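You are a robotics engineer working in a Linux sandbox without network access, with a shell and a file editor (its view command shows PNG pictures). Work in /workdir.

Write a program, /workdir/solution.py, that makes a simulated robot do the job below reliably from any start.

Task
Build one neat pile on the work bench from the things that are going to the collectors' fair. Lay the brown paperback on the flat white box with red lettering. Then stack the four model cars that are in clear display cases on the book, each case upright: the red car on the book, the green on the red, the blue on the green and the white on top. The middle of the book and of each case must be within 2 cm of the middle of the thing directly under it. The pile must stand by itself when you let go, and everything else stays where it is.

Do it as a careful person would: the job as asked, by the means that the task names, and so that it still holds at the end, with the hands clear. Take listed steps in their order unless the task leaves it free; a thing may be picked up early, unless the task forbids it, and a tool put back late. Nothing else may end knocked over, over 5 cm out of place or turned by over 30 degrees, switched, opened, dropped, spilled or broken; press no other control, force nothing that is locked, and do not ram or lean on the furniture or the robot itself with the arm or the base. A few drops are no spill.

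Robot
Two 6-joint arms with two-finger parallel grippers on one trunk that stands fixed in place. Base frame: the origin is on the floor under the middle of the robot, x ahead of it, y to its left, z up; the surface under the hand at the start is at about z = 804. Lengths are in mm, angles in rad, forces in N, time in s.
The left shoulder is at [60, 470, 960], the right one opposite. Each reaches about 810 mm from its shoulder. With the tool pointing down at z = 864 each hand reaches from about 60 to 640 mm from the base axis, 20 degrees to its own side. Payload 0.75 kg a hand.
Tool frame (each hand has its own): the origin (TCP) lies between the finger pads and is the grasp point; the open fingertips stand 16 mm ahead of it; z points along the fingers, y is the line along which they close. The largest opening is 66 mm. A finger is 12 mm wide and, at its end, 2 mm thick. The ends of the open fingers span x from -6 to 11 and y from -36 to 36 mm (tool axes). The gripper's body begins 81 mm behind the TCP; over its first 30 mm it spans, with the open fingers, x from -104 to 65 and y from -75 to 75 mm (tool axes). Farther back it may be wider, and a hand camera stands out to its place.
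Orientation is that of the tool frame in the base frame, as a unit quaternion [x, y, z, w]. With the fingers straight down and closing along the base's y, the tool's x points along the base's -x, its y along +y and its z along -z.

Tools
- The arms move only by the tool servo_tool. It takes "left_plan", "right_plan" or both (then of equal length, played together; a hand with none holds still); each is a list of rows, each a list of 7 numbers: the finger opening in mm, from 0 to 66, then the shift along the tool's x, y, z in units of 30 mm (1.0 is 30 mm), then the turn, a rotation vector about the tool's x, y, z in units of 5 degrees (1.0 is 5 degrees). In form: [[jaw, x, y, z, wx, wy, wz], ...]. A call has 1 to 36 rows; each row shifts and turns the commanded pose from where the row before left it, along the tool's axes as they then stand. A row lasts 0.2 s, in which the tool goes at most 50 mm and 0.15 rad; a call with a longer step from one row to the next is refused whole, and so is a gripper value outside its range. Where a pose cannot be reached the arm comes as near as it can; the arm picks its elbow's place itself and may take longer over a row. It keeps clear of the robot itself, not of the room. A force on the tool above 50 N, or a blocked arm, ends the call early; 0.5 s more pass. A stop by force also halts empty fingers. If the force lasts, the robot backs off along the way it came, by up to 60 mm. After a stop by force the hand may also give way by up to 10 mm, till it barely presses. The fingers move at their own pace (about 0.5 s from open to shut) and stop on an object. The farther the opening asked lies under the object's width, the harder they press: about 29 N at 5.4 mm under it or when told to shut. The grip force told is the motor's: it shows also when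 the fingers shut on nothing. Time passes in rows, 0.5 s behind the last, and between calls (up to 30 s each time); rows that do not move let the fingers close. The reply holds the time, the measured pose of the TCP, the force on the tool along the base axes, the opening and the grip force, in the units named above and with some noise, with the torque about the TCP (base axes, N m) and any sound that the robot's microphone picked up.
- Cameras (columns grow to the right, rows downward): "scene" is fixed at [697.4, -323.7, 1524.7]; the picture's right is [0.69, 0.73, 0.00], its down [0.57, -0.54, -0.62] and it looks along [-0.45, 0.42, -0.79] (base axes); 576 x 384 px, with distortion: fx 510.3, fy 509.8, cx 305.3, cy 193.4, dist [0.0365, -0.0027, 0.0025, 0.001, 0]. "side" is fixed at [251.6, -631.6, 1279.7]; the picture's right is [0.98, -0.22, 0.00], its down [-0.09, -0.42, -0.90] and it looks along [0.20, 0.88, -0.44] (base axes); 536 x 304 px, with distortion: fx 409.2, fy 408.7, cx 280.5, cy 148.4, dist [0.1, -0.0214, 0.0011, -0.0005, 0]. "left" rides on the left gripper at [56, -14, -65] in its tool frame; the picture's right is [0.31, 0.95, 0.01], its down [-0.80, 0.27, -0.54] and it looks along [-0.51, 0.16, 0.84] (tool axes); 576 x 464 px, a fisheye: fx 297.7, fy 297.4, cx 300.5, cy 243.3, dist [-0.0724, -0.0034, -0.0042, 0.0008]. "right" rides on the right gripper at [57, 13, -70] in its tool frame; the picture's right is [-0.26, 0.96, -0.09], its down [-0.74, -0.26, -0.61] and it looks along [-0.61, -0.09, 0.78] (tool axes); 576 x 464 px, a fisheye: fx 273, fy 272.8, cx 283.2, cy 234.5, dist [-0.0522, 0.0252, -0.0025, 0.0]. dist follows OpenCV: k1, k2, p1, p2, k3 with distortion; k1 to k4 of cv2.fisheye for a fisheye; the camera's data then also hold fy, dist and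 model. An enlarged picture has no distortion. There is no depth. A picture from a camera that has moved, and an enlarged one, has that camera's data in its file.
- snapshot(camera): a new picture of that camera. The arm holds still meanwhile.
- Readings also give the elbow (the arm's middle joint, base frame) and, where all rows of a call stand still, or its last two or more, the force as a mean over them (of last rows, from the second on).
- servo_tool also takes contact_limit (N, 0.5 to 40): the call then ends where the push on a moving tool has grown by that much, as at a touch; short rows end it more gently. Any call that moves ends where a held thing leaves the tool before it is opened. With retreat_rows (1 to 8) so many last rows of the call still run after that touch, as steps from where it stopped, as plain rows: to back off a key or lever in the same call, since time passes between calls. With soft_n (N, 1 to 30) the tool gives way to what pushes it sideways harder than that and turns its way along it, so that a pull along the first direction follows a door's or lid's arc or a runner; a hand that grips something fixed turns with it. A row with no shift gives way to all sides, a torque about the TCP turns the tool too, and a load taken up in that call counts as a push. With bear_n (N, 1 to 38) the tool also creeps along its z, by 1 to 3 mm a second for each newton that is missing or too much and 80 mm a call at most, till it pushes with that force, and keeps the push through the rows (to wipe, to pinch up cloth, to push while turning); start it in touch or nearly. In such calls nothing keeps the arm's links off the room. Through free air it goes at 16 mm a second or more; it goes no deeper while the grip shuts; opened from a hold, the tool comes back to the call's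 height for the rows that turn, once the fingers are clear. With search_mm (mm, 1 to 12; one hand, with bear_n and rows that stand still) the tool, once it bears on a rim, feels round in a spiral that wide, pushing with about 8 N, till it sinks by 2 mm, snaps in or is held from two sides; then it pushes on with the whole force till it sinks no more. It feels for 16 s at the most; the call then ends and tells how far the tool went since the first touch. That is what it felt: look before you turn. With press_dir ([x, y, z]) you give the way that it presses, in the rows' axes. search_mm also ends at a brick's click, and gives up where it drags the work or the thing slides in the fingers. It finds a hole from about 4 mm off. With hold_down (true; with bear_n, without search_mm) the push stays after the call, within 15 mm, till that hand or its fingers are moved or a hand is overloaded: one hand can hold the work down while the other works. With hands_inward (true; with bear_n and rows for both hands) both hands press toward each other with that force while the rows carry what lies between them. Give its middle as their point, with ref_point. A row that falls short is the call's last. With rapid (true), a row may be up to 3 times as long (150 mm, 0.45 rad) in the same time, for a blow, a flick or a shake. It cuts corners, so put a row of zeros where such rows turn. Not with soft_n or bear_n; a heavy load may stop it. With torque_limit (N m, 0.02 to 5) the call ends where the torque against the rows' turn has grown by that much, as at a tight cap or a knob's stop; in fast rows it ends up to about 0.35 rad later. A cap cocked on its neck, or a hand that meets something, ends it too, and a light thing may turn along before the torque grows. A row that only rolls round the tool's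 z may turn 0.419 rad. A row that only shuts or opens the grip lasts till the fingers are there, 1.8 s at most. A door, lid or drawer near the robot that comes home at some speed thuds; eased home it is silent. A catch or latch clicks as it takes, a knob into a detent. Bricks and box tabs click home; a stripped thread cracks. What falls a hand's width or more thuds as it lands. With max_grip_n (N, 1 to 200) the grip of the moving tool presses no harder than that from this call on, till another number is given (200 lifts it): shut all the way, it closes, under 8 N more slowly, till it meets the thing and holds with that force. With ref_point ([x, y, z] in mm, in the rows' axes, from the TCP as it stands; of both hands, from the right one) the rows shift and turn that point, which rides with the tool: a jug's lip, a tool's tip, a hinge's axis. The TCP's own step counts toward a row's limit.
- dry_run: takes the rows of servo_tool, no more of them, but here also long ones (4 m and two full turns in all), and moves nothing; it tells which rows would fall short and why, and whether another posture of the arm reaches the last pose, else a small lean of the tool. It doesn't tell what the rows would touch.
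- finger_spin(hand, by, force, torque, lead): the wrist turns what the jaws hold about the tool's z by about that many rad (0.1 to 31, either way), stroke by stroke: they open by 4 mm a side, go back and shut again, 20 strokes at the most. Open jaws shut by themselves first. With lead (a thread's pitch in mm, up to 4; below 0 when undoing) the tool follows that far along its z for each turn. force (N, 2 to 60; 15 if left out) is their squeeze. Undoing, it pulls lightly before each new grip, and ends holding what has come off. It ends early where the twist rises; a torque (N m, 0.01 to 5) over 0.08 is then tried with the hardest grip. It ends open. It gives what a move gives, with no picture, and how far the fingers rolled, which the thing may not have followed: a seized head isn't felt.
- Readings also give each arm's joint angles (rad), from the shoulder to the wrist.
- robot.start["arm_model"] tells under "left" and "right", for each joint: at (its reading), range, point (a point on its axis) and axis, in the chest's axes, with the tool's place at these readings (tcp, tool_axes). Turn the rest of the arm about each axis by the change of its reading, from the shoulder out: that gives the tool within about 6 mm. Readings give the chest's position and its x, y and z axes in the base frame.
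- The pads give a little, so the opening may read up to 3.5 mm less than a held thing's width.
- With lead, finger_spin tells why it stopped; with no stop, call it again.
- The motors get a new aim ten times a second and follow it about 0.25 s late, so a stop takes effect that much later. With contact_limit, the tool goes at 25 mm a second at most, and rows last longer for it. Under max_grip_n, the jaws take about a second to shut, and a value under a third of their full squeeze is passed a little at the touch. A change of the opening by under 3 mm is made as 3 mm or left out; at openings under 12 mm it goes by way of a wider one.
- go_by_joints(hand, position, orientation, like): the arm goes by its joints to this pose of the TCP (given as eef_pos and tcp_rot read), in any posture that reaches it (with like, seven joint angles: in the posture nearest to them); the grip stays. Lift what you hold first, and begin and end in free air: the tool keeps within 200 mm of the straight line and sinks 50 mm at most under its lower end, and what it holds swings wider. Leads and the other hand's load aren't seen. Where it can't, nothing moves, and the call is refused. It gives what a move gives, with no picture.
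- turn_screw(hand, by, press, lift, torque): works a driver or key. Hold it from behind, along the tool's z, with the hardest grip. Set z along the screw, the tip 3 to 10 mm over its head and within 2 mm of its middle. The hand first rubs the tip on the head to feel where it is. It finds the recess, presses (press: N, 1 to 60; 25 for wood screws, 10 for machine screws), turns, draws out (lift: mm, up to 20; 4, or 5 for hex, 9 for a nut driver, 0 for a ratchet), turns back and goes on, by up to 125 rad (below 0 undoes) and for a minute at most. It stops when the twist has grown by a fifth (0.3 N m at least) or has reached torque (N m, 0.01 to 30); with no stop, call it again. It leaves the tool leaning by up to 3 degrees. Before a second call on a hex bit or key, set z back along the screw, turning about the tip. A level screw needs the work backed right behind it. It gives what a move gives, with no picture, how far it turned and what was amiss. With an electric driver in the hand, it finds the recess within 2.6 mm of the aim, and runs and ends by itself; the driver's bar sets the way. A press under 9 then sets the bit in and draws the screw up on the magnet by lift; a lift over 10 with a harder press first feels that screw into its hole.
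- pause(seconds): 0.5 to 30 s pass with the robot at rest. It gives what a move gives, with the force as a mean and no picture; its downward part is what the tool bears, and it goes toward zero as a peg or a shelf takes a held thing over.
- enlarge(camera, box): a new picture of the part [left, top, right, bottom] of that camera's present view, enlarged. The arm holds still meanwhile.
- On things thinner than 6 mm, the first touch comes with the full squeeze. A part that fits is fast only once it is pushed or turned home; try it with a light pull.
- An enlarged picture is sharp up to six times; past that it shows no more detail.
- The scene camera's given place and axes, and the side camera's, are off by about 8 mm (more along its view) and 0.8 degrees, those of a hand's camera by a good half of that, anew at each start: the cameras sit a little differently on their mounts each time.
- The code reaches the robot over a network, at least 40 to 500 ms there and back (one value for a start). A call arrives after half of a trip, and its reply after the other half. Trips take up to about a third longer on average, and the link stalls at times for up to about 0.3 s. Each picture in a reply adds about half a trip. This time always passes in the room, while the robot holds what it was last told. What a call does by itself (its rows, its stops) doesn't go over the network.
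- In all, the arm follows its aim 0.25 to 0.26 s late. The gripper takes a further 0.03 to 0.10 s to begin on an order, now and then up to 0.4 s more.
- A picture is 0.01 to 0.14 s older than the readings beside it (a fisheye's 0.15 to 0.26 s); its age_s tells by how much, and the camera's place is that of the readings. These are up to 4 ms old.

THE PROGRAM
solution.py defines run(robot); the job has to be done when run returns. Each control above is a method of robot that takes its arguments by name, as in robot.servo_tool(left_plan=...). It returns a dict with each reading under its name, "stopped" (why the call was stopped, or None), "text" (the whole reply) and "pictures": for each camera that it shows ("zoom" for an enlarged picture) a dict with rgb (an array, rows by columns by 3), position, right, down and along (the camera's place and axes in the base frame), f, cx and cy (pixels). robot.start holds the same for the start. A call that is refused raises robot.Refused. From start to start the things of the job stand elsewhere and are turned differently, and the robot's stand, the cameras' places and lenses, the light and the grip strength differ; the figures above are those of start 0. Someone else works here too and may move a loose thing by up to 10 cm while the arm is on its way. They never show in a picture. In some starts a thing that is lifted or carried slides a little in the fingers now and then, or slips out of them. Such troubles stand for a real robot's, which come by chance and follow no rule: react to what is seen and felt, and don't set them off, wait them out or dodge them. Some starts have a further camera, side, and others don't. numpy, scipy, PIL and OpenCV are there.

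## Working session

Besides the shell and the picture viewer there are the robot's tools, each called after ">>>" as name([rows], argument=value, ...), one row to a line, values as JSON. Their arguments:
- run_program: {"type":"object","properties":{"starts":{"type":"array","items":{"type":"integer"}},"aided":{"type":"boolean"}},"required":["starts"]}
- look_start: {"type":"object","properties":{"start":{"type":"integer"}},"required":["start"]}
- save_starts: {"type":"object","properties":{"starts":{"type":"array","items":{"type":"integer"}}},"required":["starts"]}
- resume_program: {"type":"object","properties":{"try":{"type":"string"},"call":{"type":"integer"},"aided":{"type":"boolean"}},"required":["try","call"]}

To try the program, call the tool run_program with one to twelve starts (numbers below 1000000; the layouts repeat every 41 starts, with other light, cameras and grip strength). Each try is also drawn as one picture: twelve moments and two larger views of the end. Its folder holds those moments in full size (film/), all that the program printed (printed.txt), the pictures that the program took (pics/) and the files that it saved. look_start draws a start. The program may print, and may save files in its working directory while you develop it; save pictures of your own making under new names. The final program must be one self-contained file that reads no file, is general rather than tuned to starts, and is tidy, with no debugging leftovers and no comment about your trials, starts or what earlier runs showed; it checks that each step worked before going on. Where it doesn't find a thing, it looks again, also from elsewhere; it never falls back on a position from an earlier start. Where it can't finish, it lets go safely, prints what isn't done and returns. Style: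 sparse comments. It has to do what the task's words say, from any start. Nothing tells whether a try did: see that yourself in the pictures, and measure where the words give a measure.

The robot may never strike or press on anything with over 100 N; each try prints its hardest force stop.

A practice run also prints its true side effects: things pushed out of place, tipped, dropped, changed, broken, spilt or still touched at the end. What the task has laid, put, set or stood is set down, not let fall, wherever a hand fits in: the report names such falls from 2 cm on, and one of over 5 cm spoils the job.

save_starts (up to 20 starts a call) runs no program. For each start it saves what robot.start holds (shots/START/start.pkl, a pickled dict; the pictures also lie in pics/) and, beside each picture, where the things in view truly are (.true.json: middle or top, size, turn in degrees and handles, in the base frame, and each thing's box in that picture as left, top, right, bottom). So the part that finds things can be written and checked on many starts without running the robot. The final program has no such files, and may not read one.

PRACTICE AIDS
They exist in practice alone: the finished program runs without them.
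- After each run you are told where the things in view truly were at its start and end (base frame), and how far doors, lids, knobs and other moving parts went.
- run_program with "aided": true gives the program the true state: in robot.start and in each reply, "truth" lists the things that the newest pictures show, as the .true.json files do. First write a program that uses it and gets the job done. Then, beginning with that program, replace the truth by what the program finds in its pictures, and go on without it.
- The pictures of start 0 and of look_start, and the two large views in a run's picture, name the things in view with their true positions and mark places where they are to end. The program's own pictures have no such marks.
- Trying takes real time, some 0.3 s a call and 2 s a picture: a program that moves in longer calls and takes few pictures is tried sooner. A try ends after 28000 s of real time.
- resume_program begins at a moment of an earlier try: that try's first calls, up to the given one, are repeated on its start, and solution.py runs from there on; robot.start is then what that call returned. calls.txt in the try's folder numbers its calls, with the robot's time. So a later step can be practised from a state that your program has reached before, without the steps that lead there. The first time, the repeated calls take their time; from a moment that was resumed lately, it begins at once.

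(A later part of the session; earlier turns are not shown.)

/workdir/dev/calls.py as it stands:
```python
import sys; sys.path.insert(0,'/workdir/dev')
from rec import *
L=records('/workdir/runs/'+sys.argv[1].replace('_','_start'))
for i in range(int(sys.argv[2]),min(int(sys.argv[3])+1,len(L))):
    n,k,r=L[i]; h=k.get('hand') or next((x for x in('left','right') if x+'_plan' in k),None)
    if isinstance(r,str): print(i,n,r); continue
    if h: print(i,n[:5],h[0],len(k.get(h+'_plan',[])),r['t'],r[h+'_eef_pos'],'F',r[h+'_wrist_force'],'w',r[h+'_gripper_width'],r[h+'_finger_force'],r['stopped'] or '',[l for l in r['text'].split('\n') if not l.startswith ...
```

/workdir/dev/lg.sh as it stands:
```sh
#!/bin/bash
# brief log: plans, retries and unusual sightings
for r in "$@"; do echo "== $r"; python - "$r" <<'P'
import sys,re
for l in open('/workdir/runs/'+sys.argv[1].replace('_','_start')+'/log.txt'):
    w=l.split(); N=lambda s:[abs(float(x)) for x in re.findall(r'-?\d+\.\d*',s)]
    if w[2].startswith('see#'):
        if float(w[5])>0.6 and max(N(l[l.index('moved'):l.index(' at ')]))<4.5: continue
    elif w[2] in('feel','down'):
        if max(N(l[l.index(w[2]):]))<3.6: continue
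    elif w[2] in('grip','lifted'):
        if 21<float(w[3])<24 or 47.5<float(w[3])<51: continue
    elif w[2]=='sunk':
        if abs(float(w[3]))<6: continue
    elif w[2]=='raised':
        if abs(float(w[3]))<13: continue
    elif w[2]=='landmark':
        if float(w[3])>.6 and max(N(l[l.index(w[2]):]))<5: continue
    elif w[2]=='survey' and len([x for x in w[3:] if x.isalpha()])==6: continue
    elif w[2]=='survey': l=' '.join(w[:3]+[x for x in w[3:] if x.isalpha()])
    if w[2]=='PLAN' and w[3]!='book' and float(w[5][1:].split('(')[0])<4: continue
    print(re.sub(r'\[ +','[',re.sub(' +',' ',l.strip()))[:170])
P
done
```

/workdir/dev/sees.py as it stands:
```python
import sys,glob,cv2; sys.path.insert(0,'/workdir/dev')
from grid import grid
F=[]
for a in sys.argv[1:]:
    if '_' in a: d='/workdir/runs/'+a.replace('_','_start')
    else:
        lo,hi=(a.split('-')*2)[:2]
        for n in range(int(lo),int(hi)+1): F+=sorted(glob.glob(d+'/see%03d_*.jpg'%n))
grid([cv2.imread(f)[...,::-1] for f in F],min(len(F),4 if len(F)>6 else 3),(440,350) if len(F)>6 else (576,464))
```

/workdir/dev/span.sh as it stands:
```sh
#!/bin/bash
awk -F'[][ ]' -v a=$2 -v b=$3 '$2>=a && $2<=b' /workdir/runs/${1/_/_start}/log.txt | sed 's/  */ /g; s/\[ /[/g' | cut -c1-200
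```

>>> run_program(starts=[36,37,38,39,30,75])

```text
start 36: the program ran to its end; ended at 439 s after 337 calls; force stops 0; side effects: none; picture: runs/028_start36/film.png
truly, at the start (base frame, mm): paperback middle [450.0, 282.0, 853.0], turned -83.0 degrees; document box middle [342.0, 76.0, 809.0], turned -84.0 degrees; cased model car middle [564.0, 62.0, 817.0], turned 23.0 degrees; cased model car middle [462.0, -36.0, 817.0], turned -10.0 degrees; cased model car middle [388.0, -161.0, 817.0], turned -90.0 degrees; cased model car middle [456.0, -214.0, 817.0], turned -90.0 degrees; parts box middle [450.0, 281.0, 818.0], turned -83.0 degrees; paint jar cap middle [605.0, -91.0, 834.0], turned -119.0 degrees; paint jar middle [605.0, -91.0, 811.0], turned -119.0 degrees; dull van body shell middle [553.0, 205.0, 807.0], turned -80.0 degrees; paint jar cap middle [677.0, -134.0, 834.0], turned -101.0 degrees; flat rechargeable battery middle [645.0, -219.0, 801.0], turned 37.0 degrees; paint jar middle [677.0, -134.0, 811.0], turned -101.0 degrees; dull fastback body shell middle [606.0, 271.0, 802.0], turned -26.0 degrees; rebuilt sedan middle [557.0, 380.0, 805.0], turned -147.0 degrees; paint jar cap middle [708.0, -18.0, 834.0], turned -135.0 degrees
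truly, at the end (base frame, mm): paperback middle [340.0, 81.0, 834.0], turned -88.0 degrees; document box middle [342.0, 76.0, 808.0], turned -84.0 degrees; cased model car middle [344.0, 81.0, 869.0], turned -83.0 degrees; cased model car middle [343.0, 81.0, 916.0], turned 96.0 degrees; cased model car middle [342.0, 82.0, 963.0], turned 96.0 degrees; cased model car middle [341.0, 81.0, 1010.0], turned -83.0 degrees; parts box middle [449.0, 282.0, 818.0], turned -83.0 degrees; front wheels middle [537.0, 367.0, 811.0], turned to -0.0 degrees (shut 0.0, open 360.0); rebuilt sedan middle [557.0, 380.0, 805.0], turned -147.0 degrees; rebuilt coupe middle [574.0, 509.0, 804.0], turned -72.0 degrees; rear wheels middle [576.0, 393.0, 811.0], turned to -0.0 degrees (shut 0.0, open 360.0)
truly, parts that move: front wheels turns from 0 (shut) to 360 (open) degrees: -0 at the start, -0 to -0 on the way, -0 at the end; rear wheels turns from 0 (shut) to 360 (open) degrees: -0 at the start, -0 to -0 on the way, -0 at the end; press lever turns from 0 (shut) to 85 (open) degrees: -0 at the start, -0 to -0 on the way, -0 at the end; front wheels turns from 0 (shut) to 360 (open) degrees: -0 at the start, -0 to -0 on the way, -0 at the end; rear wheels turns from 0 (shut) to 360 (open) degrees: -0 at the start, -0 to -0 on the way, -0 at the end; front wheels turns from 0 (shut) to 360 (open) degrees: -0 at the start, -0 to -0 on the way, -0 at the end; rear wheels turns from 0 (shut) to 360 (open) degrees: -0 at the start, -0 to -0 on the way, -0 at the end; buffing wheel turns from 0 (shut) to 360 (open) degrees: 0 at the start, 0 to 0 on the way, 0 at the end

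start 37: the program ran to its end; ended at 449 s after 278 calls; force stops 0; side effects: none; picture: runs/028_start37/film.png
truly, at the start (base frame, mm): paperback middle [451.0, 256.0, 867.0], turned -92.0 degrees; document box middle [311.0, -21.0, 817.0], turned 97.0 degrees; cased model car middle [418.0, 104.0, 826.0], turned -11.0 degrees; cased model car middle [549.0, -91.0, 826.0], turned 16.0 degrees; cased model car middle [369.0, -297.0, 826.0], turned -93.0 degrees; cased model car middle [490.0, -239.0, 826.0], turned -95.0 degrees; parts box middle [451.0, 255.0, 829.0], turned -92.0 degrees; dull van body shell middle [589.0, 19.0, 816.0], turned -157.0 degrees; dull fastback body shell middle [578.0, 215.0, 811.0], turned -62.0 degrees; paint jar cap middle [567.0, -183.0, 842.0], turned -67.0 degrees; paint jar middle [567.0, -183.0, 819.0], turned -67.0 degrees; front wheels middle [543.0, 372.0, 819.0], turned to -0.0 degrees (shut 0.0, open 360.0); flat rechargeable battery middle [562.0, -287.0, 809.0], turned 5.0 degrees; rebuilt sedan middle [546.0, 395.0, 813.0], turned -98.0 degrees; rear wheels middle [549.0, 418.0, 819.0], turned to -0.0 degrees (shut 0.0, open 360.0); flat rechargeable battery middle [590.0, -340.0, 809.0], turned -1.0 degrees
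truly, at the end (base frame, mm): paperback middle [311.0, -20.0, 843.0], turned -143.0 degrees; document box middle [311.0, -21.0, 817.0], turned 97.0 degrees; cased model car middle [313.0, -19.0, 878.0], turned 97.0 degrees; cased model car middle [314.0, -18.0, 925.0], turned 97.0 degrees; cased model car middle [313.0, -20.0, 971.0], turned -83.0 degrees; cased model car middle [312.0, -20.0, 1018.0], turned -83.0 degrees; parts box middle [451.0, 255.0, 829.0], turned -92.0 degrees; rear wheels middle [549.0, 418.0, 819.0], turned to -0.0 degrees (shut 0.0, open 360.0); front wheels middle [543.0, 372.0, 819.0], turned to -0.0 degrees (shut 0.0, open 360.0); rebuilt sedan middle [546.0, 395.0, 813.0], turned -98.0 degrees; charged rechargeable battery middle [580.0, -425.0, 809.0], turned -4.0 degrees
truly, parts that move: front wheels turns from 0 (shut) to 360 (open) degrees: -0 at the start, -0 to -0 on the way, -0 at the end; rear wheels turns from 0 (shut) to 360 (open) degrees: -0 at the start, -0 to -0 on the way, -0 at the end; front wheels turns from 0 (shut) to 360 (open) degrees: -0 at the start, -0 to -0 on the way, -0 at the end; front wheels turns from 0 (shut) to 360 (open) degrees: -0 at the start, -0 to -0 on the way, -0 at the end; press lever turns from 0 (shut) to 85 (open) degrees: -0 at the start, -0 to -0 on the way, -0 at the end; rear wheels turns from 0 (shut) to 360 (open) degrees: -0 at the start, -0 to -0 on the way, -0 at the end; rear wheels turns from 0 (shut) to 360 (open) degrees: -0 at the start, -0 to -0 on the way, -0 at the end; battery contact spring slides from 0 (shut) to 2 (open) mm: -0 at the start, -0 to -0 on the way, -0 at the end

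start 38: the program ran to its end; ended at 167 s after 102 calls; force stops 1, the hardest at 50 N; side effects: none; picture: runs/028_start38/film.png
truly, at the start (base frame, mm): paperback middle [426.0, 215.0, 865.0], turned 92.0 degrees; document box middle [281.0, 162.0, 822.0], turned -148.0 degrees; cased model car middle [502.0, 126.0, 831.0], turned 10.0 degrees; cased model car middle [482.0, -83.0, 831.0], turned 18.0 degrees; cased model car middle [294.0, -55.0, 831.0], turned -80.0 degrees; cased model car middle [417.0, -228.0, 831.0], turned -108.0 degrees; parts box middle [406.0, 301.0, 831.0], turned -88.0 degrees; paint jar cap middle [591.0, -107.0, 847.0], turned -80.0 degrees; paint jar middle [591.0, -107.0, 824.0], turned -80.0 degrees; flat rechargeable battery middle [568.0, -282.0, 814.0], turned 5.0 degrees; dull fastback body shell middle [524.0, 293.0, 816.0], turned -121.0 degrees; paint jar cap middle [656.0, -58.0, 847.0], turned -120.0 degrees; flat rechargeable battery middle [631.0, -201.0, 814.0], turned 39.0 degrees; paint jar cap middle [667.0, -117.0, 847.0], turned -29.0 degrees; paint jar middle [656.0, -58.0, 824.0], turned -120.0 degrees; paint jar middle [667.0, -117.0, 824.0], turned -29.0 degrees
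truly, at the end (base frame, mm): paperback middle [424.0, 214.0, 865.0], turned 91.0 degrees; document box middle [281.0, 162.0, 822.0], turned -148.0 degrees; cased model car middle [502.0, 126.0, 831.0], turned 10.0 degrees; cased model car middle [482.0, -83.0, 831.0], turned 18.0 degrees; cased model car middle [294.0, -55.0, 831.0], turned -80.0 degrees; cased model car middle [417.0, -228.0, 831.0], turned -108.0 degrees; parts box middle [406.0, 302.0, 831.0], turned -88.0 degrees; front wheels middle [471.0, 408.0, 824.0], turned to -0.0 degrees (shut 0.0, open 360.0); rebuilt sedan middle [477.0, 430.0, 818.0], turned -107.0 degrees; resin window mould middle [521.0, -423.0, 814.0], turned -118.0 degrees; resin window mould middle [529.0, -508.0, 814.0], turned -36.0 degrees; dull fastback body shell middle [524.0, 293.0, 816.0], turned -121.0 degrees
truly, parts that move: front wheels turns from 0 (shut) to 360 (open) degrees: -0 at the start, -0 to -0 on the way, -0 at the end; press lever turns from 0 (shut) to 85 (open) degrees: -0 at the start, -0 to -0 on the way, -0 at the end; rear wheels turns from 0 (shut) to 360 (open) degrees: -0 at the start, -0 to -0 on the way, -0 at the end; front wheels turns from 0 (shut) to 360 (open) degrees: -0 at the start, -0 to -0 on the way, -0 at the end; front wheels turns from 0 (shut) to 360 (open) degrees: -0 at the start, -0 to -0 on the way, -0 at the end; buffer switch turns from -12 (shut) to 12 (open) degrees: -12 at the start, -12 to -12 on the way, -12 at the end; sealer switch turns from -12 (shut) to 12 (open) degrees: -12 at the start, -12 to -12 on the way, -12 at the end; battery contact spring slides from 0 (shut) to 2 (open) mm: -0 at the start, -0 to -0 on the way, -0 at the end
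a move was stopped: stopped in row 11 (right hand): the force on the tool passed its limit at 50 N (the readings are from after the stop); the commanded pose is now the measured one
not found: blue
not found: blue
not found: blue
not found: blue
Not done (not found: blue). Not on the pile: book, red, green, blue, white

start 39: the program ran to its end; ended at 543 s after 403 calls; force stops 0; side effects: none; picture: runs/028_start39/film.png
truly, at the start (base frame, mm): paperback middle [519.0, 206.0, 869.0], turned -94.0 degrees; document box middle [376.0, -36.0, 821.0], turned -174.0 degrees; cased model car middle [425.0, 72.0, 829.0], turned -12.0 degrees; cased model car middle [550.0, -30.0, 829.0], turned -10.0 degrees; cased model car middle [382.0, -311.0, 829.0], turned -98.0 degrees; cased model car middle [524.0, -266.0, 829.0], turned -83.0 degrees; paint jar cap middle [599.0, -192.0, 846.0], turned -145.0 degrees; scrap sedan middle [665.0, 596.0, 817.0], turned -104.0 degrees; paint jar middle [599.0, -192.0, 823.0], turned -145.0 degrees; torn mould middle [671.0, 801.0, 826.0], turned -106.0 degrees; scrap coupe middle [712.0, 693.0, 816.0], turned -88.0 degrees; top left bench drawer middle [595.0, 625.0, 658.0], slid to 0.0 (shut 0.0, open 390.0); rear wheels middle [623.0, 388.0, 823.0], turned to -0.0 degrees (shut 0.0, open 360.0); flat rechargeable battery middle [639.0, -329.0, 813.0], turned -48.0 degrees
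truly, at the end (base frame, mm): paperback middle [380.0, -39.0, 847.0], turned 148.0 degrees; document box middle [376.0, -36.0, 821.0], turned -174.0 degrees; cased model car middle [380.0, -38.0, 881.0], turned 5.0 degrees; cased model car middle [382.0, -37.0, 928.0], turned 5.0 degrees; cased model car middle [383.0, -37.0, 975.0], turned 5.0 degrees; cased model car middle [384.0, -36.0, 1022.0], turned -174.0 degrees; resin window mould middle [548.0, -526.0, 813.0], turned -121.0 degrees
truly, parts that move: top left bench drawer slides from 0 (shut) to 390 (open) mm: 0 at the start, 0 to 0 on the way, 0 at the end; rear wheels turns from 0 (shut) to 360 (open) degrees: -0 at the start, -0 to -0 on the way, -0 at the end; front wheels turns from 0 (shut) to 360 (open) degrees: -0 at the start, -0 to -0 on the way, -0 at the end; rear wheels turns from 0 (shut) to 360 (open) degrees: -0 at the start, -0 to -0 on the way, -0 at the end; front wheels turns from 0 (shut) to 360 (open) degrees: -0 at the start, -0 to -0 on the way, -0 at the end; front wheels turns from 0 (shut) to 360 (open) degrees: -0 at the start, -0 to -0 on the way, -0 at the end; rear wheels turns from 0 (shut) to 360 (open) degrees: -0 at the start, -0 to -0 on the way, -0 at the end; battery contact spring slides from 0 (shut) to 2 (open) mm: -0 at the start, -0 to -0 on the way, -0 at the end
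a move was stopped: stopped in row 11 (right hand): the held thing left the tool; the commanded pose is now the measured one

start 30: the program ran to its end; ended at 452 s after 355 calls; force stops 0; side effects: none; picture: runs/028_start30/film.png
truly, at the start (base frame, mm): paperback middle [471.0, 246.0, 870.0], turned -94.0 degrees; document box middle [322.0, 12.0, 820.0], turned 61.0 degrees; cased model car middle [532.0, 105.0, 828.0], turned -2.0 degrees; cased model car middle [565.0, 28.0, 828.0], turned 12.0 degrees; cased model car middle [310.0, -257.0, 828.0], turned -94.0 degrees; cased model car middle [426.0, -99.0, 828.0], turned -82.0 degrees; paint jar cap middle [605.0, -164.0, 845.0], turned -47.0 degrees; paint jar middle [605.0, -164.0, 822.0], turned -47.0 degrees; flat rechargeable battery middle [570.0, -298.0, 812.0], turned 28.0 degrees; flat rechargeable battery middle [539.0, -348.0, 812.0], turned -15.0 degrees; paint jar cap middle [645.0, -111.0, 845.0], turned -86.0 degrees; scrap sedan middle [621.0, 635.0, 816.0], turned -104.0 degrees; paint jar middle [645.0, -111.0, 822.0], turned -86.0 degrees; rear wheels middle [602.0, 550.0, 820.0], turned to -0.0 degrees (shut 0.0, open 360.0); torn mould middle [623.0, 841.0, 812.0], turned -106.0 degrees; scrap coupe middle [668.0, 731.0, 815.0], turned -88.0 degrees
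truly, at the end (base frame, mm): paperback middle [325.0, 17.0, 845.0], turned -134.0 degrees; document box middle [322.0, 12.0, 820.0], turned 61.0 degrees; cased model car middle [326.0, 16.0, 880.0], turned -119.0 degrees; cased model car middle [329.0, 21.0, 927.0], turned 61.0 degrees; cased model car middle [329.0, 19.0, 974.0], turned -119.0 degrees; cased model car middle [330.0, 19.0, 1021.0], turned -118.0 degrees; resin window mould middle [534.0, -492.0, 812.0], turned -94.0 degrees; resin window mould middle [529.0, -562.0, 812.0], turned -84.0 degrees; parts box middle [470.0, 245.0, 832.0], turned -94.0 degrees; flat rechargeable battery middle [539.0, -348.0, 812.0], turned -15.0 degrees
truly, parts that move: rear wheels turns from 0 (shut) to 360 (open) degrees: -0 at the start, -0 to -0 on the way, -0 at the end; rear wheels turns from 0 (shut) to 360 (open) degrees: -0 at the start, -0 to -0 on the way, -0 at the end; front wheels turns from 0 (shut) to 360 (open) degrees: -0 at the start, -0 to -0 on the way, -0 at the end; rear wheels turns from 0 (shut) to 360 (open) degrees: -0 at the start, -0 to -0 on the way, -0 at the end; front wheels turns from 0 (shut) to 360 (open) degrees: -0 at the start, -0 to -0 on the way, -0 at the end; front wheels turns from 0 (shut) to 360 (open) degrees: -0 at the start, -0 to -0 on the way, -0 at the end; battery contact spring slides from 0 (shut) to 2 (open) mm: -0 at the start, -0 to -0 on the way, -0 at the end; drill feed lever turns from 0 (shut) to 62 (open) degrees: -0 at the start, -0 to -0 on the way, -0 at the end
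the green is not where it should be

start 75: the program ran to its end; ended at 723 s after 597 calls; force stops 0; side effects: none; picture: runs/028_start75/film.png
truly, at the start (base frame, mm): paperback middle [477.0, 257.0, 863.0], turned -83.0 degrees; document box middle [410.0, -58.0, 813.0], turned 105.0 degrees; cased model car middle [604.0, 48.0, 822.0], turned 26.0 degrees; cased model car middle [573.0, -76.0, 822.0], turned -6.0 degrees; cased model car middle [400.0, -264.0, 822.0], turned -74.0 degrees; cased model car middle [521.0, -219.0, 822.0], turned -101.0 degrees; torn mould middle [518.0, 869.0, 805.0], turned -95.0 degrees; scrap coupe middle [576.0, 772.0, 808.0], turned -77.0 degrees; scrap sedan middle [548.0, 668.0, 809.0], turned -93.0 degrees; scrap tray middle [633.0, 884.0, 814.0], turned 7.0 degrees; paint jar cap middle [691.0, -229.0, 838.0], turned -27.0 degrees; drill switch middle [747.0, 754.0, 1098.0], turned to -12.0 degrees (shut -12.0, open 12.0); paint jar middle [691.0, -229.0, 815.0], turned -27.0 degrees; rebuilt coupe middle [616.0, 525.0, 808.0], turned -79.0 degrees; drill bit middle [791.0, 747.0, 967.0], turned to 0.0 degrees (shut 0.0, open 360.0); flat rechargeable battery middle [706.0, -311.0, 805.0], turned 8.0 degrees
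truly, at the end (base frame, mm): paperback middle [409.0, -56.0, 839.0], turned -132.0 degrees; document box middle [410.0, -58.0, 813.0], turned 105.0 degrees; cased model car middle [410.0, -55.0, 874.0], turned 106.0 degrees; cased model car middle [413.0, -54.0, 921.0], turned 106.0 degrees; cased model car middle [414.0, -55.0, 968.0], turned 105.0 degrees; cased model car middle [413.0, -55.0, 1015.0], turned -74.0 degrees; parts box middle [477.0, 256.0, 825.0], turned -83.0 degrees; front wheels middle [561.0, 351.0, 816.0], turned to -0.0 degrees (shut 0.0, open 360.0)
truly, parts that move: drill switch turns from -12 (shut) to 12 (open) degrees: -12 at the start, -12 to -12 on the way, -12 at the end; drill bit turns from 0 (shut) to 360 (open) degrees: 0 at the start, 0 to 0 on the way, 0 at the end; front wheels turns from 0 (shut) to 360 (open) degrees: -0 at the start, -0 to -0 on the way, -0 at the end; front wheels turns from 0 (shut) to 360 (open) degrees: -0 at the start, -0 to -0 on the way, -0 at the end; rear wheels turns from 0 (shut) to 360 (open) degrees: -0 at the start, -0 to -0 on the way, -0 at the end; front wheels turns from 0 (shut) to 360 (open) degrees: -0 at the start, -0 to -0 on the way, -0 at the end; press lever turns from 0 (shut) to 85 (open) degrees: -0 at the start, -0 to -0 on the way, -0 at the end; rear wheels turns from 0 (shut) to 360 (open) degrees: -0 at the start, -0 to -0 on the way, -0 at the end
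the red is not where it should be
a move was stopped: stopped in row 13 (right hand): the held thing left the tool; the commanded pose is now the measured one
a move was stopped: stopped in row 11 (right hand): the held thing left the tool; the commanded pose is now the measured one
the blue has moved
```

```bash
cd /workdir && dev/lg.sh 028_36 028_37 028_38 028_39 028_30 028_75; cat dev/end.py; sed -n 156,400p src/e_things.py
```

```text
== 028_36
[45 53s] PLAN red left c11.8(2.5 0.5) tip[-12. -2. -11.] head 10>-13 pitch 61>61 jaw66 [563.6 60.2 815.2] > [550. 112. 815.5] 0
[83 111s] PLAN book left c6.4(3.2 1.8) tip[61. -0. 0.] head -84>-84 pitch 12>25 jaw66 [450.5 281.2 851.8] > [340. 79.4 833. ] 96
[119 164s] sunk 7.32
[119 164s] sunk 7.32
[224 287s] see#21 red share 0.60 [68, 49] moved [1.4 -0.7 -1.3] [0.3 0.3 -0. ] at [341.3 78.8 865.8]
[224 287s] PLAN green right c5.6(0.0 0.0) tip[27. 0. -11.] head -11>96 pitch 75>75 jaw66 [460.3 -37.8 815.8] > [341.3 78.8 912.8] -84
[264 339s] PLAN blue right c6.4(1.4 1.5) tip[-2. 0. -11.] head -90>96 pitch 62>62 jaw61 [386.8 -162.3 815.4] > [341.4 78.9 961.6] -84
[337 439s] see#50 blue share 0.58 [50] moved [0.2 -0.1 0. ] [0. 0. 0.] at [340.6 80.8 961.1]
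== 028_37
[46 69s] PLAN book left c3.8(1.0 1.4) tip[61. -0. 0.] head -92>-83 pitch 6>25 jaw66 [453.2 258.7 869.1] > [313.7 -15.4 844.8] 97
[236 378s] see#30 green share 0.52 [10, 52] moved [-0.4 0.1 -0.3] [0. 0. 0.8] at [315.7 -17.5 926.9]
[244 392s] see#32 green share 0.60 [18, 52] moved [0.5 0.8 -0.1] [-0. -0. -0.] at [316.6 -16.8 927. ]
[278 448s] see#42 red share 0.58 [52] moved [0.2 1.6 -0. ] [-0. -0. 0.1] at [314.8 -17.6 879.1]
[278 448s] see#43 green share 0.56 [52] moved [-1.7 0.7 0.1] [-0. 0. -1.7] at [314.4 -17. 927.3]
== 028_38
[46 63s] PLAN book right c13.0(0.4 6.7) tip[-61. 12. 0.] head 92>122 pitch 12>25 jaw66 [426.8 216.4 865.1] > [279.9 162.5 847.9] 122
[68 120s] RETRY a move was stopped: stopped in row 11 (right hand): the force on the tool passed its limit at 50 N (the readings are from after the stop); the commanded p
[75 123s] survey white red green box book
[75 123s] RETRY not found: blue
[81 123s] survey white red green box book
[81 123s] RETRY not found: blue
[87 123s] survey white red green box book
[87 123s] RETRY not found: blue
[93 123s] survey white red green box book
[93 123s] RETRY not found: blue
[96 152s] sunk -13.7
[96 152s] sunk -13.7
== 028_39
[44 55s] PLAN green left c7.3(1.7 0.2) tip[11. 0. -11.] head -10>-0 pitch 51>51 jaw66 [546.1 -26.2 828.5] > [382. 168. 828.4] 180
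[80 121s] PLAN book left c10.9(0.4 2.9) tip[67. -0. 0.] head -94>7 pitch 12>37 jaw66 [515. 209.9 868.5] > [371.5 -32.8 845.9] -173
[267 373s] RETRY a move was stopped: stopped in row 11 (right hand): the held thing left the tool; the commanded pose is now the measured one
== 028_30
[44 53s] PLAN book left c9.1(4.7 2.1) tip[62. 29. 0.] head -80>-104 pitch 12>25 jaw66 [472.4 246.2 866.7] > [324.7 19.2 843.2] 61
[181 240s] PLAN green right c9.5(0.0 0.0) tip[-25. 0. -11.] head 12>61 pitch 51>51 jaw66 [564.3 28.4 825.6] > [325.1 18.4 921.5] 61
[191 252s] see#19 green share 0.00 [68] moved [0. 0. 0.] [0. 0. 0.] at [564.4 28.1 825.7]
[192 252s] see#20 green share 0.17 [68, 53] moved [0.3 0.6 0. ] [0. 0. 2.6] at [564.7 28.7 825.7]
[192 252s] RETRY the green is not where it should be
[251 318s] PLAN green right c4.8(0.0 0.0) tip[3. 0. -10.] head 15>61 pitch 41>41 jaw66 [608.5 -24.9 825.5] > [326.7 17.6 924.1] 61
[314 401s] down [-2.4 0. -3.6]
== 028_75
[44 52s] PLAN red right c15.2(0.0 0.0) tip[-25. 0. 1.] head 26>45 pitch 41>41 jaw66 [608. 49.1 820. ] > [550. -336. 820.] 45
[80 109s] PLAN book left c3.8(0.9 1.4) tip[61. -0. 0.] head -83>-74 pitch 6>25 jaw66 [481.2 258.7 861.3] > [412.7 -53.3 837.6] 106
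[187 238s] see#17 red share 0.00 [69] moved [0. 0. 0.] [0. 0. 0.] at [551.5 -335.7 819.8]
[188 238s] see#18 red share 0.14 [69, 50] moved [0.4 -0.4 -0. ] [0. 0. -0.5] at [551.9 -336.2 819.7]
[188 238s] RETRY the red is not where it should be
[262 324s] RETRY a move was stopped: stopped in row 13 (right hand): the held thing left the tool; the commanded pose is now the measured one
[353 430s] PLAN green right c10.1(1.3 0.0) tip[-16. -2. -11.] head 5>119 pitch 61>61 jaw66 [577. -74.4 820. ] > [413.2 -53.9 919.7] -74
[401 491s] RETRY a move was stopped: stopped in row 11 (right hand): the held thing left the tool; the commanded pose is now the measured one
[466 561s] see#41 blue share 0.98 [74, 52] moved [2.5 -13.6 -0.2] [0. 0. -0.3] at [406.8 -278.5 820.4]
[469 565s] RETRY the blue has moved
[555 669s] down [1.6 0.7 4.3]
[594 719s] see#58 blue share 0.57 [25, 52] moved [0.2 0.3 0.1] [-0. 0. -0.1] at [417.4 -54.8 965.5]
[597 723s] see#60 red share 0.56 [52] moved [0.1 0.4 -0. ] [-0. -0. -0.2] at [412.4 -54.4 871.2]
import sys
from PIL import Image
ims=[Image.open('/workdir/runs/'+r.replace('_','_start')+'/film.png').crop((0,600,1280,1000)) for r in sys.argv[1:]]
o=Image.new('RGB',(1280,400*len(ims)))
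for i,m in enumerate(ims): o.paste(m,(0,400*i))
o.resize((960,300*len(ims))).save('/workdir/view/a.png')
# ---------------------------------------------------------------- finding things in many views

def colours(view):
    return view.tint * [1, 2, 2]


def blackness(view):
    return ramp(-view.tint[..., 0], 0.4, 1.0)


def whiteness(view):
    return ramp(-view.tint[..., 2] / view.tone[2], 0.25, 0.7) * ramp(view.tint[..., 0], -0.14, 0.06)


def redness(view):
    return ramp(view.tint[..., 1], 0.12, 0.35) * ramp(-view.tint[..., 2] / view.tone[2], 0.1, 0.5)


def brownness(view):
    light, red, yellow = view.tint.transpose(2, 0, 1)
    return ramp(red - 0.25 * light - 0.5 * yellow, 0.05, 0.2) * (np.abs(red - 0.2) < 0.26) * (np.abs(light + 0.47) < 0.45)


def paints(view):
    """How much each pixel has of the cars' four colours."""
    light, red, yellow = view.tint.transpose(2, 0, 1)
    red, yellow = red + 0.75 * view.tone[1], yellow + 0.85 * view.tone[2]
    return np.dstack([ramp(red, 0.35, 0.6) * (yellow < 0.4), ramp(-red, 0.1, 0.25) * ramp(yellow, 0.1, 0.25),
                      ramp(-yellow, 0.12, 0.3) * (red < 0.1), 0.7 * whiteness(view) * (np.hypot(red, yellow) < 0.22)])


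def blend(views, points, feature):
    """The feature's mean over the views at the points; near and steep views count most."""
    total, weights = 0, 0.02
    for view in views:
        if feature not in view.features:
            view.features[feature] = np.atleast_3d(feature(view)).astype(np.float32)
        image, pixels, ray = view.features[feature], view.project(points), points - view.eye
        span = np.linalg.norm(ray, axis=-1)
        weight = view.sees(pixels) * np.minimum(view.focal[0] / span, 1.2) * (0.1 + (ray[..., 2] / span) ** 2)
        total = total + view.sample(pixels, image) * weight[..., None]
        weights = weights + weight[..., None]
    return total / weights


class Bench:
    """The bench's top: its height and its near edge."""

    def __init__(self, views, grain_map):
        self.level = grain_map.level
        along = np.arange(-400.0, 400, 8)
        lines = np.array(list(itertools.product(np.arange(170.0, 360, 2), np.arange(-0.26, 0.26, 0.004))))
        cells = np.stack(np.broadcast_arrays(lines[:, :1] + lines[:, 1:] * along, along)) - BENCH_CORNER[:, None, None]
        wood = np.cumsum(grain_map.agreement() - 0.6, 0)
        merit = -0.02 * ndimage.map_coordinates(wood, cells, order=1).mean(1)
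        image = blend(views, bench_grid(self.level, 2) - [40, 0, 0], colours)
        step = np.clip(image[2:] - image[:-2], -0.1, 0.1).transpose(2, 0, 1) * 10
        merit += np.linalg.norm([ndimage.map_coordinates(s, (cells + [[[38]], [[0]]]) / 2, order=1).mean(1) for s in step], axis=0)
        self.edge, self.slant = lines[np.argmax(merit)]

    def inset(self, points):
        """How far the points lie behind the near edge."""
        return (points[..., 0] - self.edge - self.slant * points[..., 1]) / np.hypot(1, self.slant)

    def work_zone(self, step):
        grid = bench_grid(self.level, step)
        return (self.inset(grid) > 10) & (grid[..., 0] < 720) & (np.abs(grid[..., 1] - 20) < 490)


def rectangles(image, zone, half, rim, count):
    """The likeliest bright rectangles in a picture of the bench at 2 mm a pixel: (contrast, x, y, yaw)."""
    reach = int(np.hypot(*half) / 2) + 5
    grid = np.stack(np.mgrid[-reach:reach + 1, -reach:reach + 1], -1) * 2.0
    yaws, scores = np.arange(0, np.pi, 4 * DEG), []
    for yaw in yaws:
        out = (np.abs(grid @ rz(yaw)[:2, :2]) - half).max(-1)
        inner, outer = ramp(-out, -1, 1) * ramp(out, -rim - 1, -rim + 1), ramp(out, 0, 2) * ramp(-out, -7, -5)
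        scores.append(cv2.filter2D(image.astype(np.float32), -1, inner / inner.sum() - outer / outer.sum()))
    best, which, found = np.max(scores, 0) * zone, np.argmax(scores, 0), []
    for _ in range(count):
        i, j = np.unravel_index(np.argmax(best), best.shape)
        found.append((best[i, j], *(BENCH_CORNER + [2 * i, 2 * j]), yaws[which[i, j]]))
        cv2.circle(best, (int(j), int(i)), int(half[1] * 0.75), -1.0, -1)
    return found


def paint_of(case, views):
    return blend(views, apply(case.pose, lattice((32, 8, 0), 4) - 2 * UP), paints).mean(0)


def evidence(thing, share, views, level):
    """The outline's share, and more where a piled case shows its car: dark edges show poorly against the pile."""
    piled = thing.cased and thing.bottom > level + 40
    return share + 0.22 * (piled and any(paint_of(thing, [view])[CARS.index(thing.name)] > 0.15 for view in views))


def find_cases(views, bench, others, height):
    """The cases that stand upright at that height, by their cars' colours."""
    dark, found = blend(views, bench_grid(height + 4, 2), blackness)[..., 0], []
    for contrast, x, y, yaw in rectangles(dark, bench.work_zone(2), np.array([50.5, 24.8]), 6, 10):
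        case = Thing(CARS[0], frame(rz(yaw), (x, y, height + 23.5)))
        shown = [v for v in views if not any(o.hides(v.eye, case.centre[None])[0] for o in others if not o.cased)]
        paint = paint_of(case, shown or views)
        case.name = CARS[np.argmax(paint)]
        case, share = fit_edges(case, views, spread_of(4, 0.3, 0, 4), others, resize=0.02)
        ground = apply(case.pose, lattice((58, 32, 0), 8) - 20 * UP)
        around = blend(shown or views, ground[case.distance(ground) > 5], paints).mean(0)
        if contrast > 0.1 and share > 0.45 and paint.max() > 0.08 and around[np.argmax(paint)] < 0.3:
            found.append((contrast * share ** 4 * min(paint.max(), 0.2), case))
    return {case.name: case for _, case in sorted(found, key=lambda pair: pair[0])}


def find_box(views, bench, others):
    white = blend(views, bench_grid(bench.level + 30, 2), whiteness)[..., 0]
    for contrast, x, y, yaw in rectangles(white, bench.work_zone(2), np.array([60, 45]), 14, 3):
        box = Thing("box", frame(rz(yaw), (x, y, bench.level + 15)))
        box, share = fit_edges(box, views, spread_of(4, 0.7, 0, 4), others, resize=0.02)
        letters = blend(views, apply(box.pose, lattice((36, 14, 0), 1.5) + box.half[2] * UP), redness).mean()
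        if contrast > 0.25 and share > 0.4 and letters > 0.005:
            return box
    return None


def find_book(views, bench):
    """Searches the space over the bench for the brown cover, which may lie tilted."""
    step, heights, level = 4, np.arange(14, 135, 6), bench.level
    brown = np.dstack([blend(views, bench_grid(level + h, step), brownness)[..., 0] for h in heights])
    mass = ndimage.uniform_filter(brown * bench.work_zone(step)[..., None], (20, 20, 1), mode="constant").max(2)
    cover = Thing("book", np.eye(4))
    half = cover.slab * [1, 1, 0]
    rim = np.array([p for p in lattice(half, 11) if np.any(np.abs(p[:2]) > half[:2] - 1)])
    outward = np.sign(rim) * (np.abs(rim) > half - 1)
    probes = np.r_[rim - 5 * outward, rim * 0.6, rim + 5 * outward]
    signs = np.repeat([1, 0.5, -1], len(rim)) / len(rim)
    spread, rng, best = np.diag([25, 25, 22, 20 * DEG, 20 * DEG, 35 * DEG]), np.random.default_rng(0), (None, 0.4)
    for _ in range(3):
        i, j = np.unravel_index(np.argmax(mass), mass.shape)
        mass[max(i - 25, 0):i + 25, max(j - 25, 0):j + 25] = 0
        for yaw in (0, np.pi / 2):
            seed = frame(rz(yaw), (*(BENCH_CORNER + [step * i, step * j]), level + 60))

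            def merit(tries):
                poses = all_nudged(seed, tries @ spread)
                points = probes @ poses[:, :3, :3].transpose(0, 2, 1) + poses[:, None, :3, 3]
                cells = (points - [*BENCH_CORNER, level + heights[0]]) / [step, step, 6]
                return ndimage.map_coordinates(brown, cells.transpose(2, 0, 1), order=1) @ signs

            pose = nudged(seed, spread @ evolve(merit, 6, rng, size=900))
            book, share = fit_edges(cover.at(pose @ frame(pos=-cover.slab[2] * UP)), views, spread_of(6, 8, 5, 4),
                                    reaches=(9, 6, 4, 2.5, 1.5), resize=0.02)
            if share > best[1] and blend(views, apply(book.pose, rim * 0.7 + cover.slab[2] * UP), brownness).mean() > 0.35:
                best = book, share
        if best[1] > 0.55:
            break
    return best[0]


def find_things(views, bench, known):
    """The things of the job that the views show; known ones are looked for where they were, first."""
    things = {}
    for name, old in known.items():
        thing, share = fit_edges(old, views, spread_of(3, 1, 0.5, 2), known.values())
        if evidence(thing, share, views, bench.level) > 0.5:
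            things[name] = thing
    found = {"book": things.get("book") or find_book(views, bench)}
    found["box"] = things.get("box") or find_box(views, bench, [t for t in found.values() if t])
    things.update({name: thing for name, thing in found.items() if thing})
    if "box" not in things and "box" in known:
        box, share = track(known["box"], views, spread_of(12, 0.3, 0, 8), things.values())
        if share > 0.55:
            things["box"] = box
        elif "book" in things and offset_on(things["book"], known["box"]) < 40:
            things["box"] = known["box"]
    for below in (None,) + PILE[:-1]:
        if set(CARS) - set(things) and (below is None or (below in things and things[below].level)):
            height = things[below].top if below else bench.level
            things = {**find_cases(views, bench, list(things.values()), height), **things}
    return things
```

```bash
cd /workdir && dev/span.sh 028_38 46 68; python dev/calls.py 028_38 60 70 | cut -c1-200; python dev/t_j.py 028_38 right 60-70; python dev/sees.py 028_38 1 3-4
```

```text
[46 63s] PLAN book right c13.0(0.4 6.7) tip[-61. 12. 0.] head 92>122 pitch 12>25 jaw66 [426.8 216.4 865.1] > [279.9 162.5 847.9] 122
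[52 95s] see#1 book share 0.99 [152, 196] moved [-0.7 -0. -1.4] [-0.2 0.4 0.1] at [426.1 216.4 863.6]
[55 99s] see#2 book share 0.93 [143] moved [-0.5 1.3 0.1] [0.1 0. -0.1] at [425.6 217.6 863.7]
[58 103s] see#3 book share 0.93 [179] moved [1.3 -1.3 2.1] [0.7 -0.4 -0.6] at [426.9 216.3 865.9]
[62 109s] feel [-0.7 0.5 -1. ]
[63 111s] feel [-0.6 -0.2 -0.7]
[65 112s] see#4 book share 0.98 [48] moved [1.7 -1.2 -0.2] [0. 0.1 1.9] at [428.6 215.1 865.7]
[67 117s] grip 22.4
[68 120s] RETRY a move was stopped: stopped in row 11 (right hand): the force on the tool passed its limit at 50 N (the readings are from after the stop); the commanded pose is now the measured one
60 servo r 1 105.8 [419.0, 94.4, 880.6] F [11.5, 12.6, -9.8] w 66.0 0.0  
61 servo r 3 107.2 [418.7, 104.7, 879.4] F [-13.2, -15.1, 6.3] w 66.0 0.1  
62 servo r 5 109.0 [418.7, 123.6, 880.0] F [-12.1, -15.6, 5.3] w 66.0 0.0  
63 servo r 5 110.8 [417.9, 142.8, 878.7] F [-14.0, -18.1, 6.1] w 66.0 0.1  
66 servo r 8 115.6 [415.6, 140.4, 884.9] F [17.3, 21.6, -14.8] w 22.4 22.2  
67 servo r 2 116.8 [415.6, 140.4, 884.9] F [16.4, 21.1, -15.4] w 22.4 23.0  
68 servo r 11 120.2 [417.4, 138.7, 900.9] F [0.0, 0.9, -0.2] w 21.8 21.2 stopped in row 11 (right hand): the force on the tool passed its limit at 50 N (the readings are from after the stop); the comm
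69 servo r 10 123.0 [415.1, 138.1, 902.9] F [22.5, 24.4, -17.2] w 21.8 21.1  ['stops so far: 1, the hardest at 50 N']
60 r read [  795   915  1286 -1225  -834  -655] aim- [ -3 -52  -2   4  -1  10] tau [-1.8  5.  -0.   0.1  2.6 -0.1] F [11.5, 12.6, -9.8] 
61 r read [  809   939  1241 -1229  -817  -636] aim- [  4  -6 -21  -9   4  18] tau [ 2.4 -2.7  1.6 -0.7 -2.9  0.1] F [-13.2, -15.1, 6.3] 
62 r read [  833   983  1146 -1255  -782  -578] aim- [  5  -5 -22 -10   6  19] tau [ 1.9 -2.2  1.6 -0.7 -2.7  0. ] F [-12.1, -15.6, 5.3] 
63 r read [  858  1035  1040 -1292  -745  -512] aim- [  4  -7 -19  -8   3  17] tau [ 2.4 -2.5  1.6 -0.6 -3.2  0.1] F [-14.0, -18.1, 6.1] 
66 r read [  856  1011  1061 -1311  -748  -487] aim- [ -3 -70  -2   9  -6   4] tau [-3.1  8.3  1.1  0.1  4.3  0.1] F [17.3, 21.6, -14.8] 
67 r read [  856  1011  1061 -1311  -748  -487] aim- [ -3 -70  -2   9  -6   4] tau [-2.7  8.8  1.5 -0.1  4.2  0.1] F [16.4, 21.1, -15.4] 
68 r read [  854   970  1061 -1400  -726  -361] aim- [  -1 -122  -12    4   -1    6] tau [0.1 0.2 0.1 0.1 0.3 0.1] F [0.0, 0.9, -0.2] STOP
69 r read [  855   962  1075 -1388  -731  -368] aim- [  3 -58  -5   0  -3   7] tau [-5.1 10.3  1.4 -0.3  5.4 -0.1] F [22.5, 24.4, -17.2] 
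```

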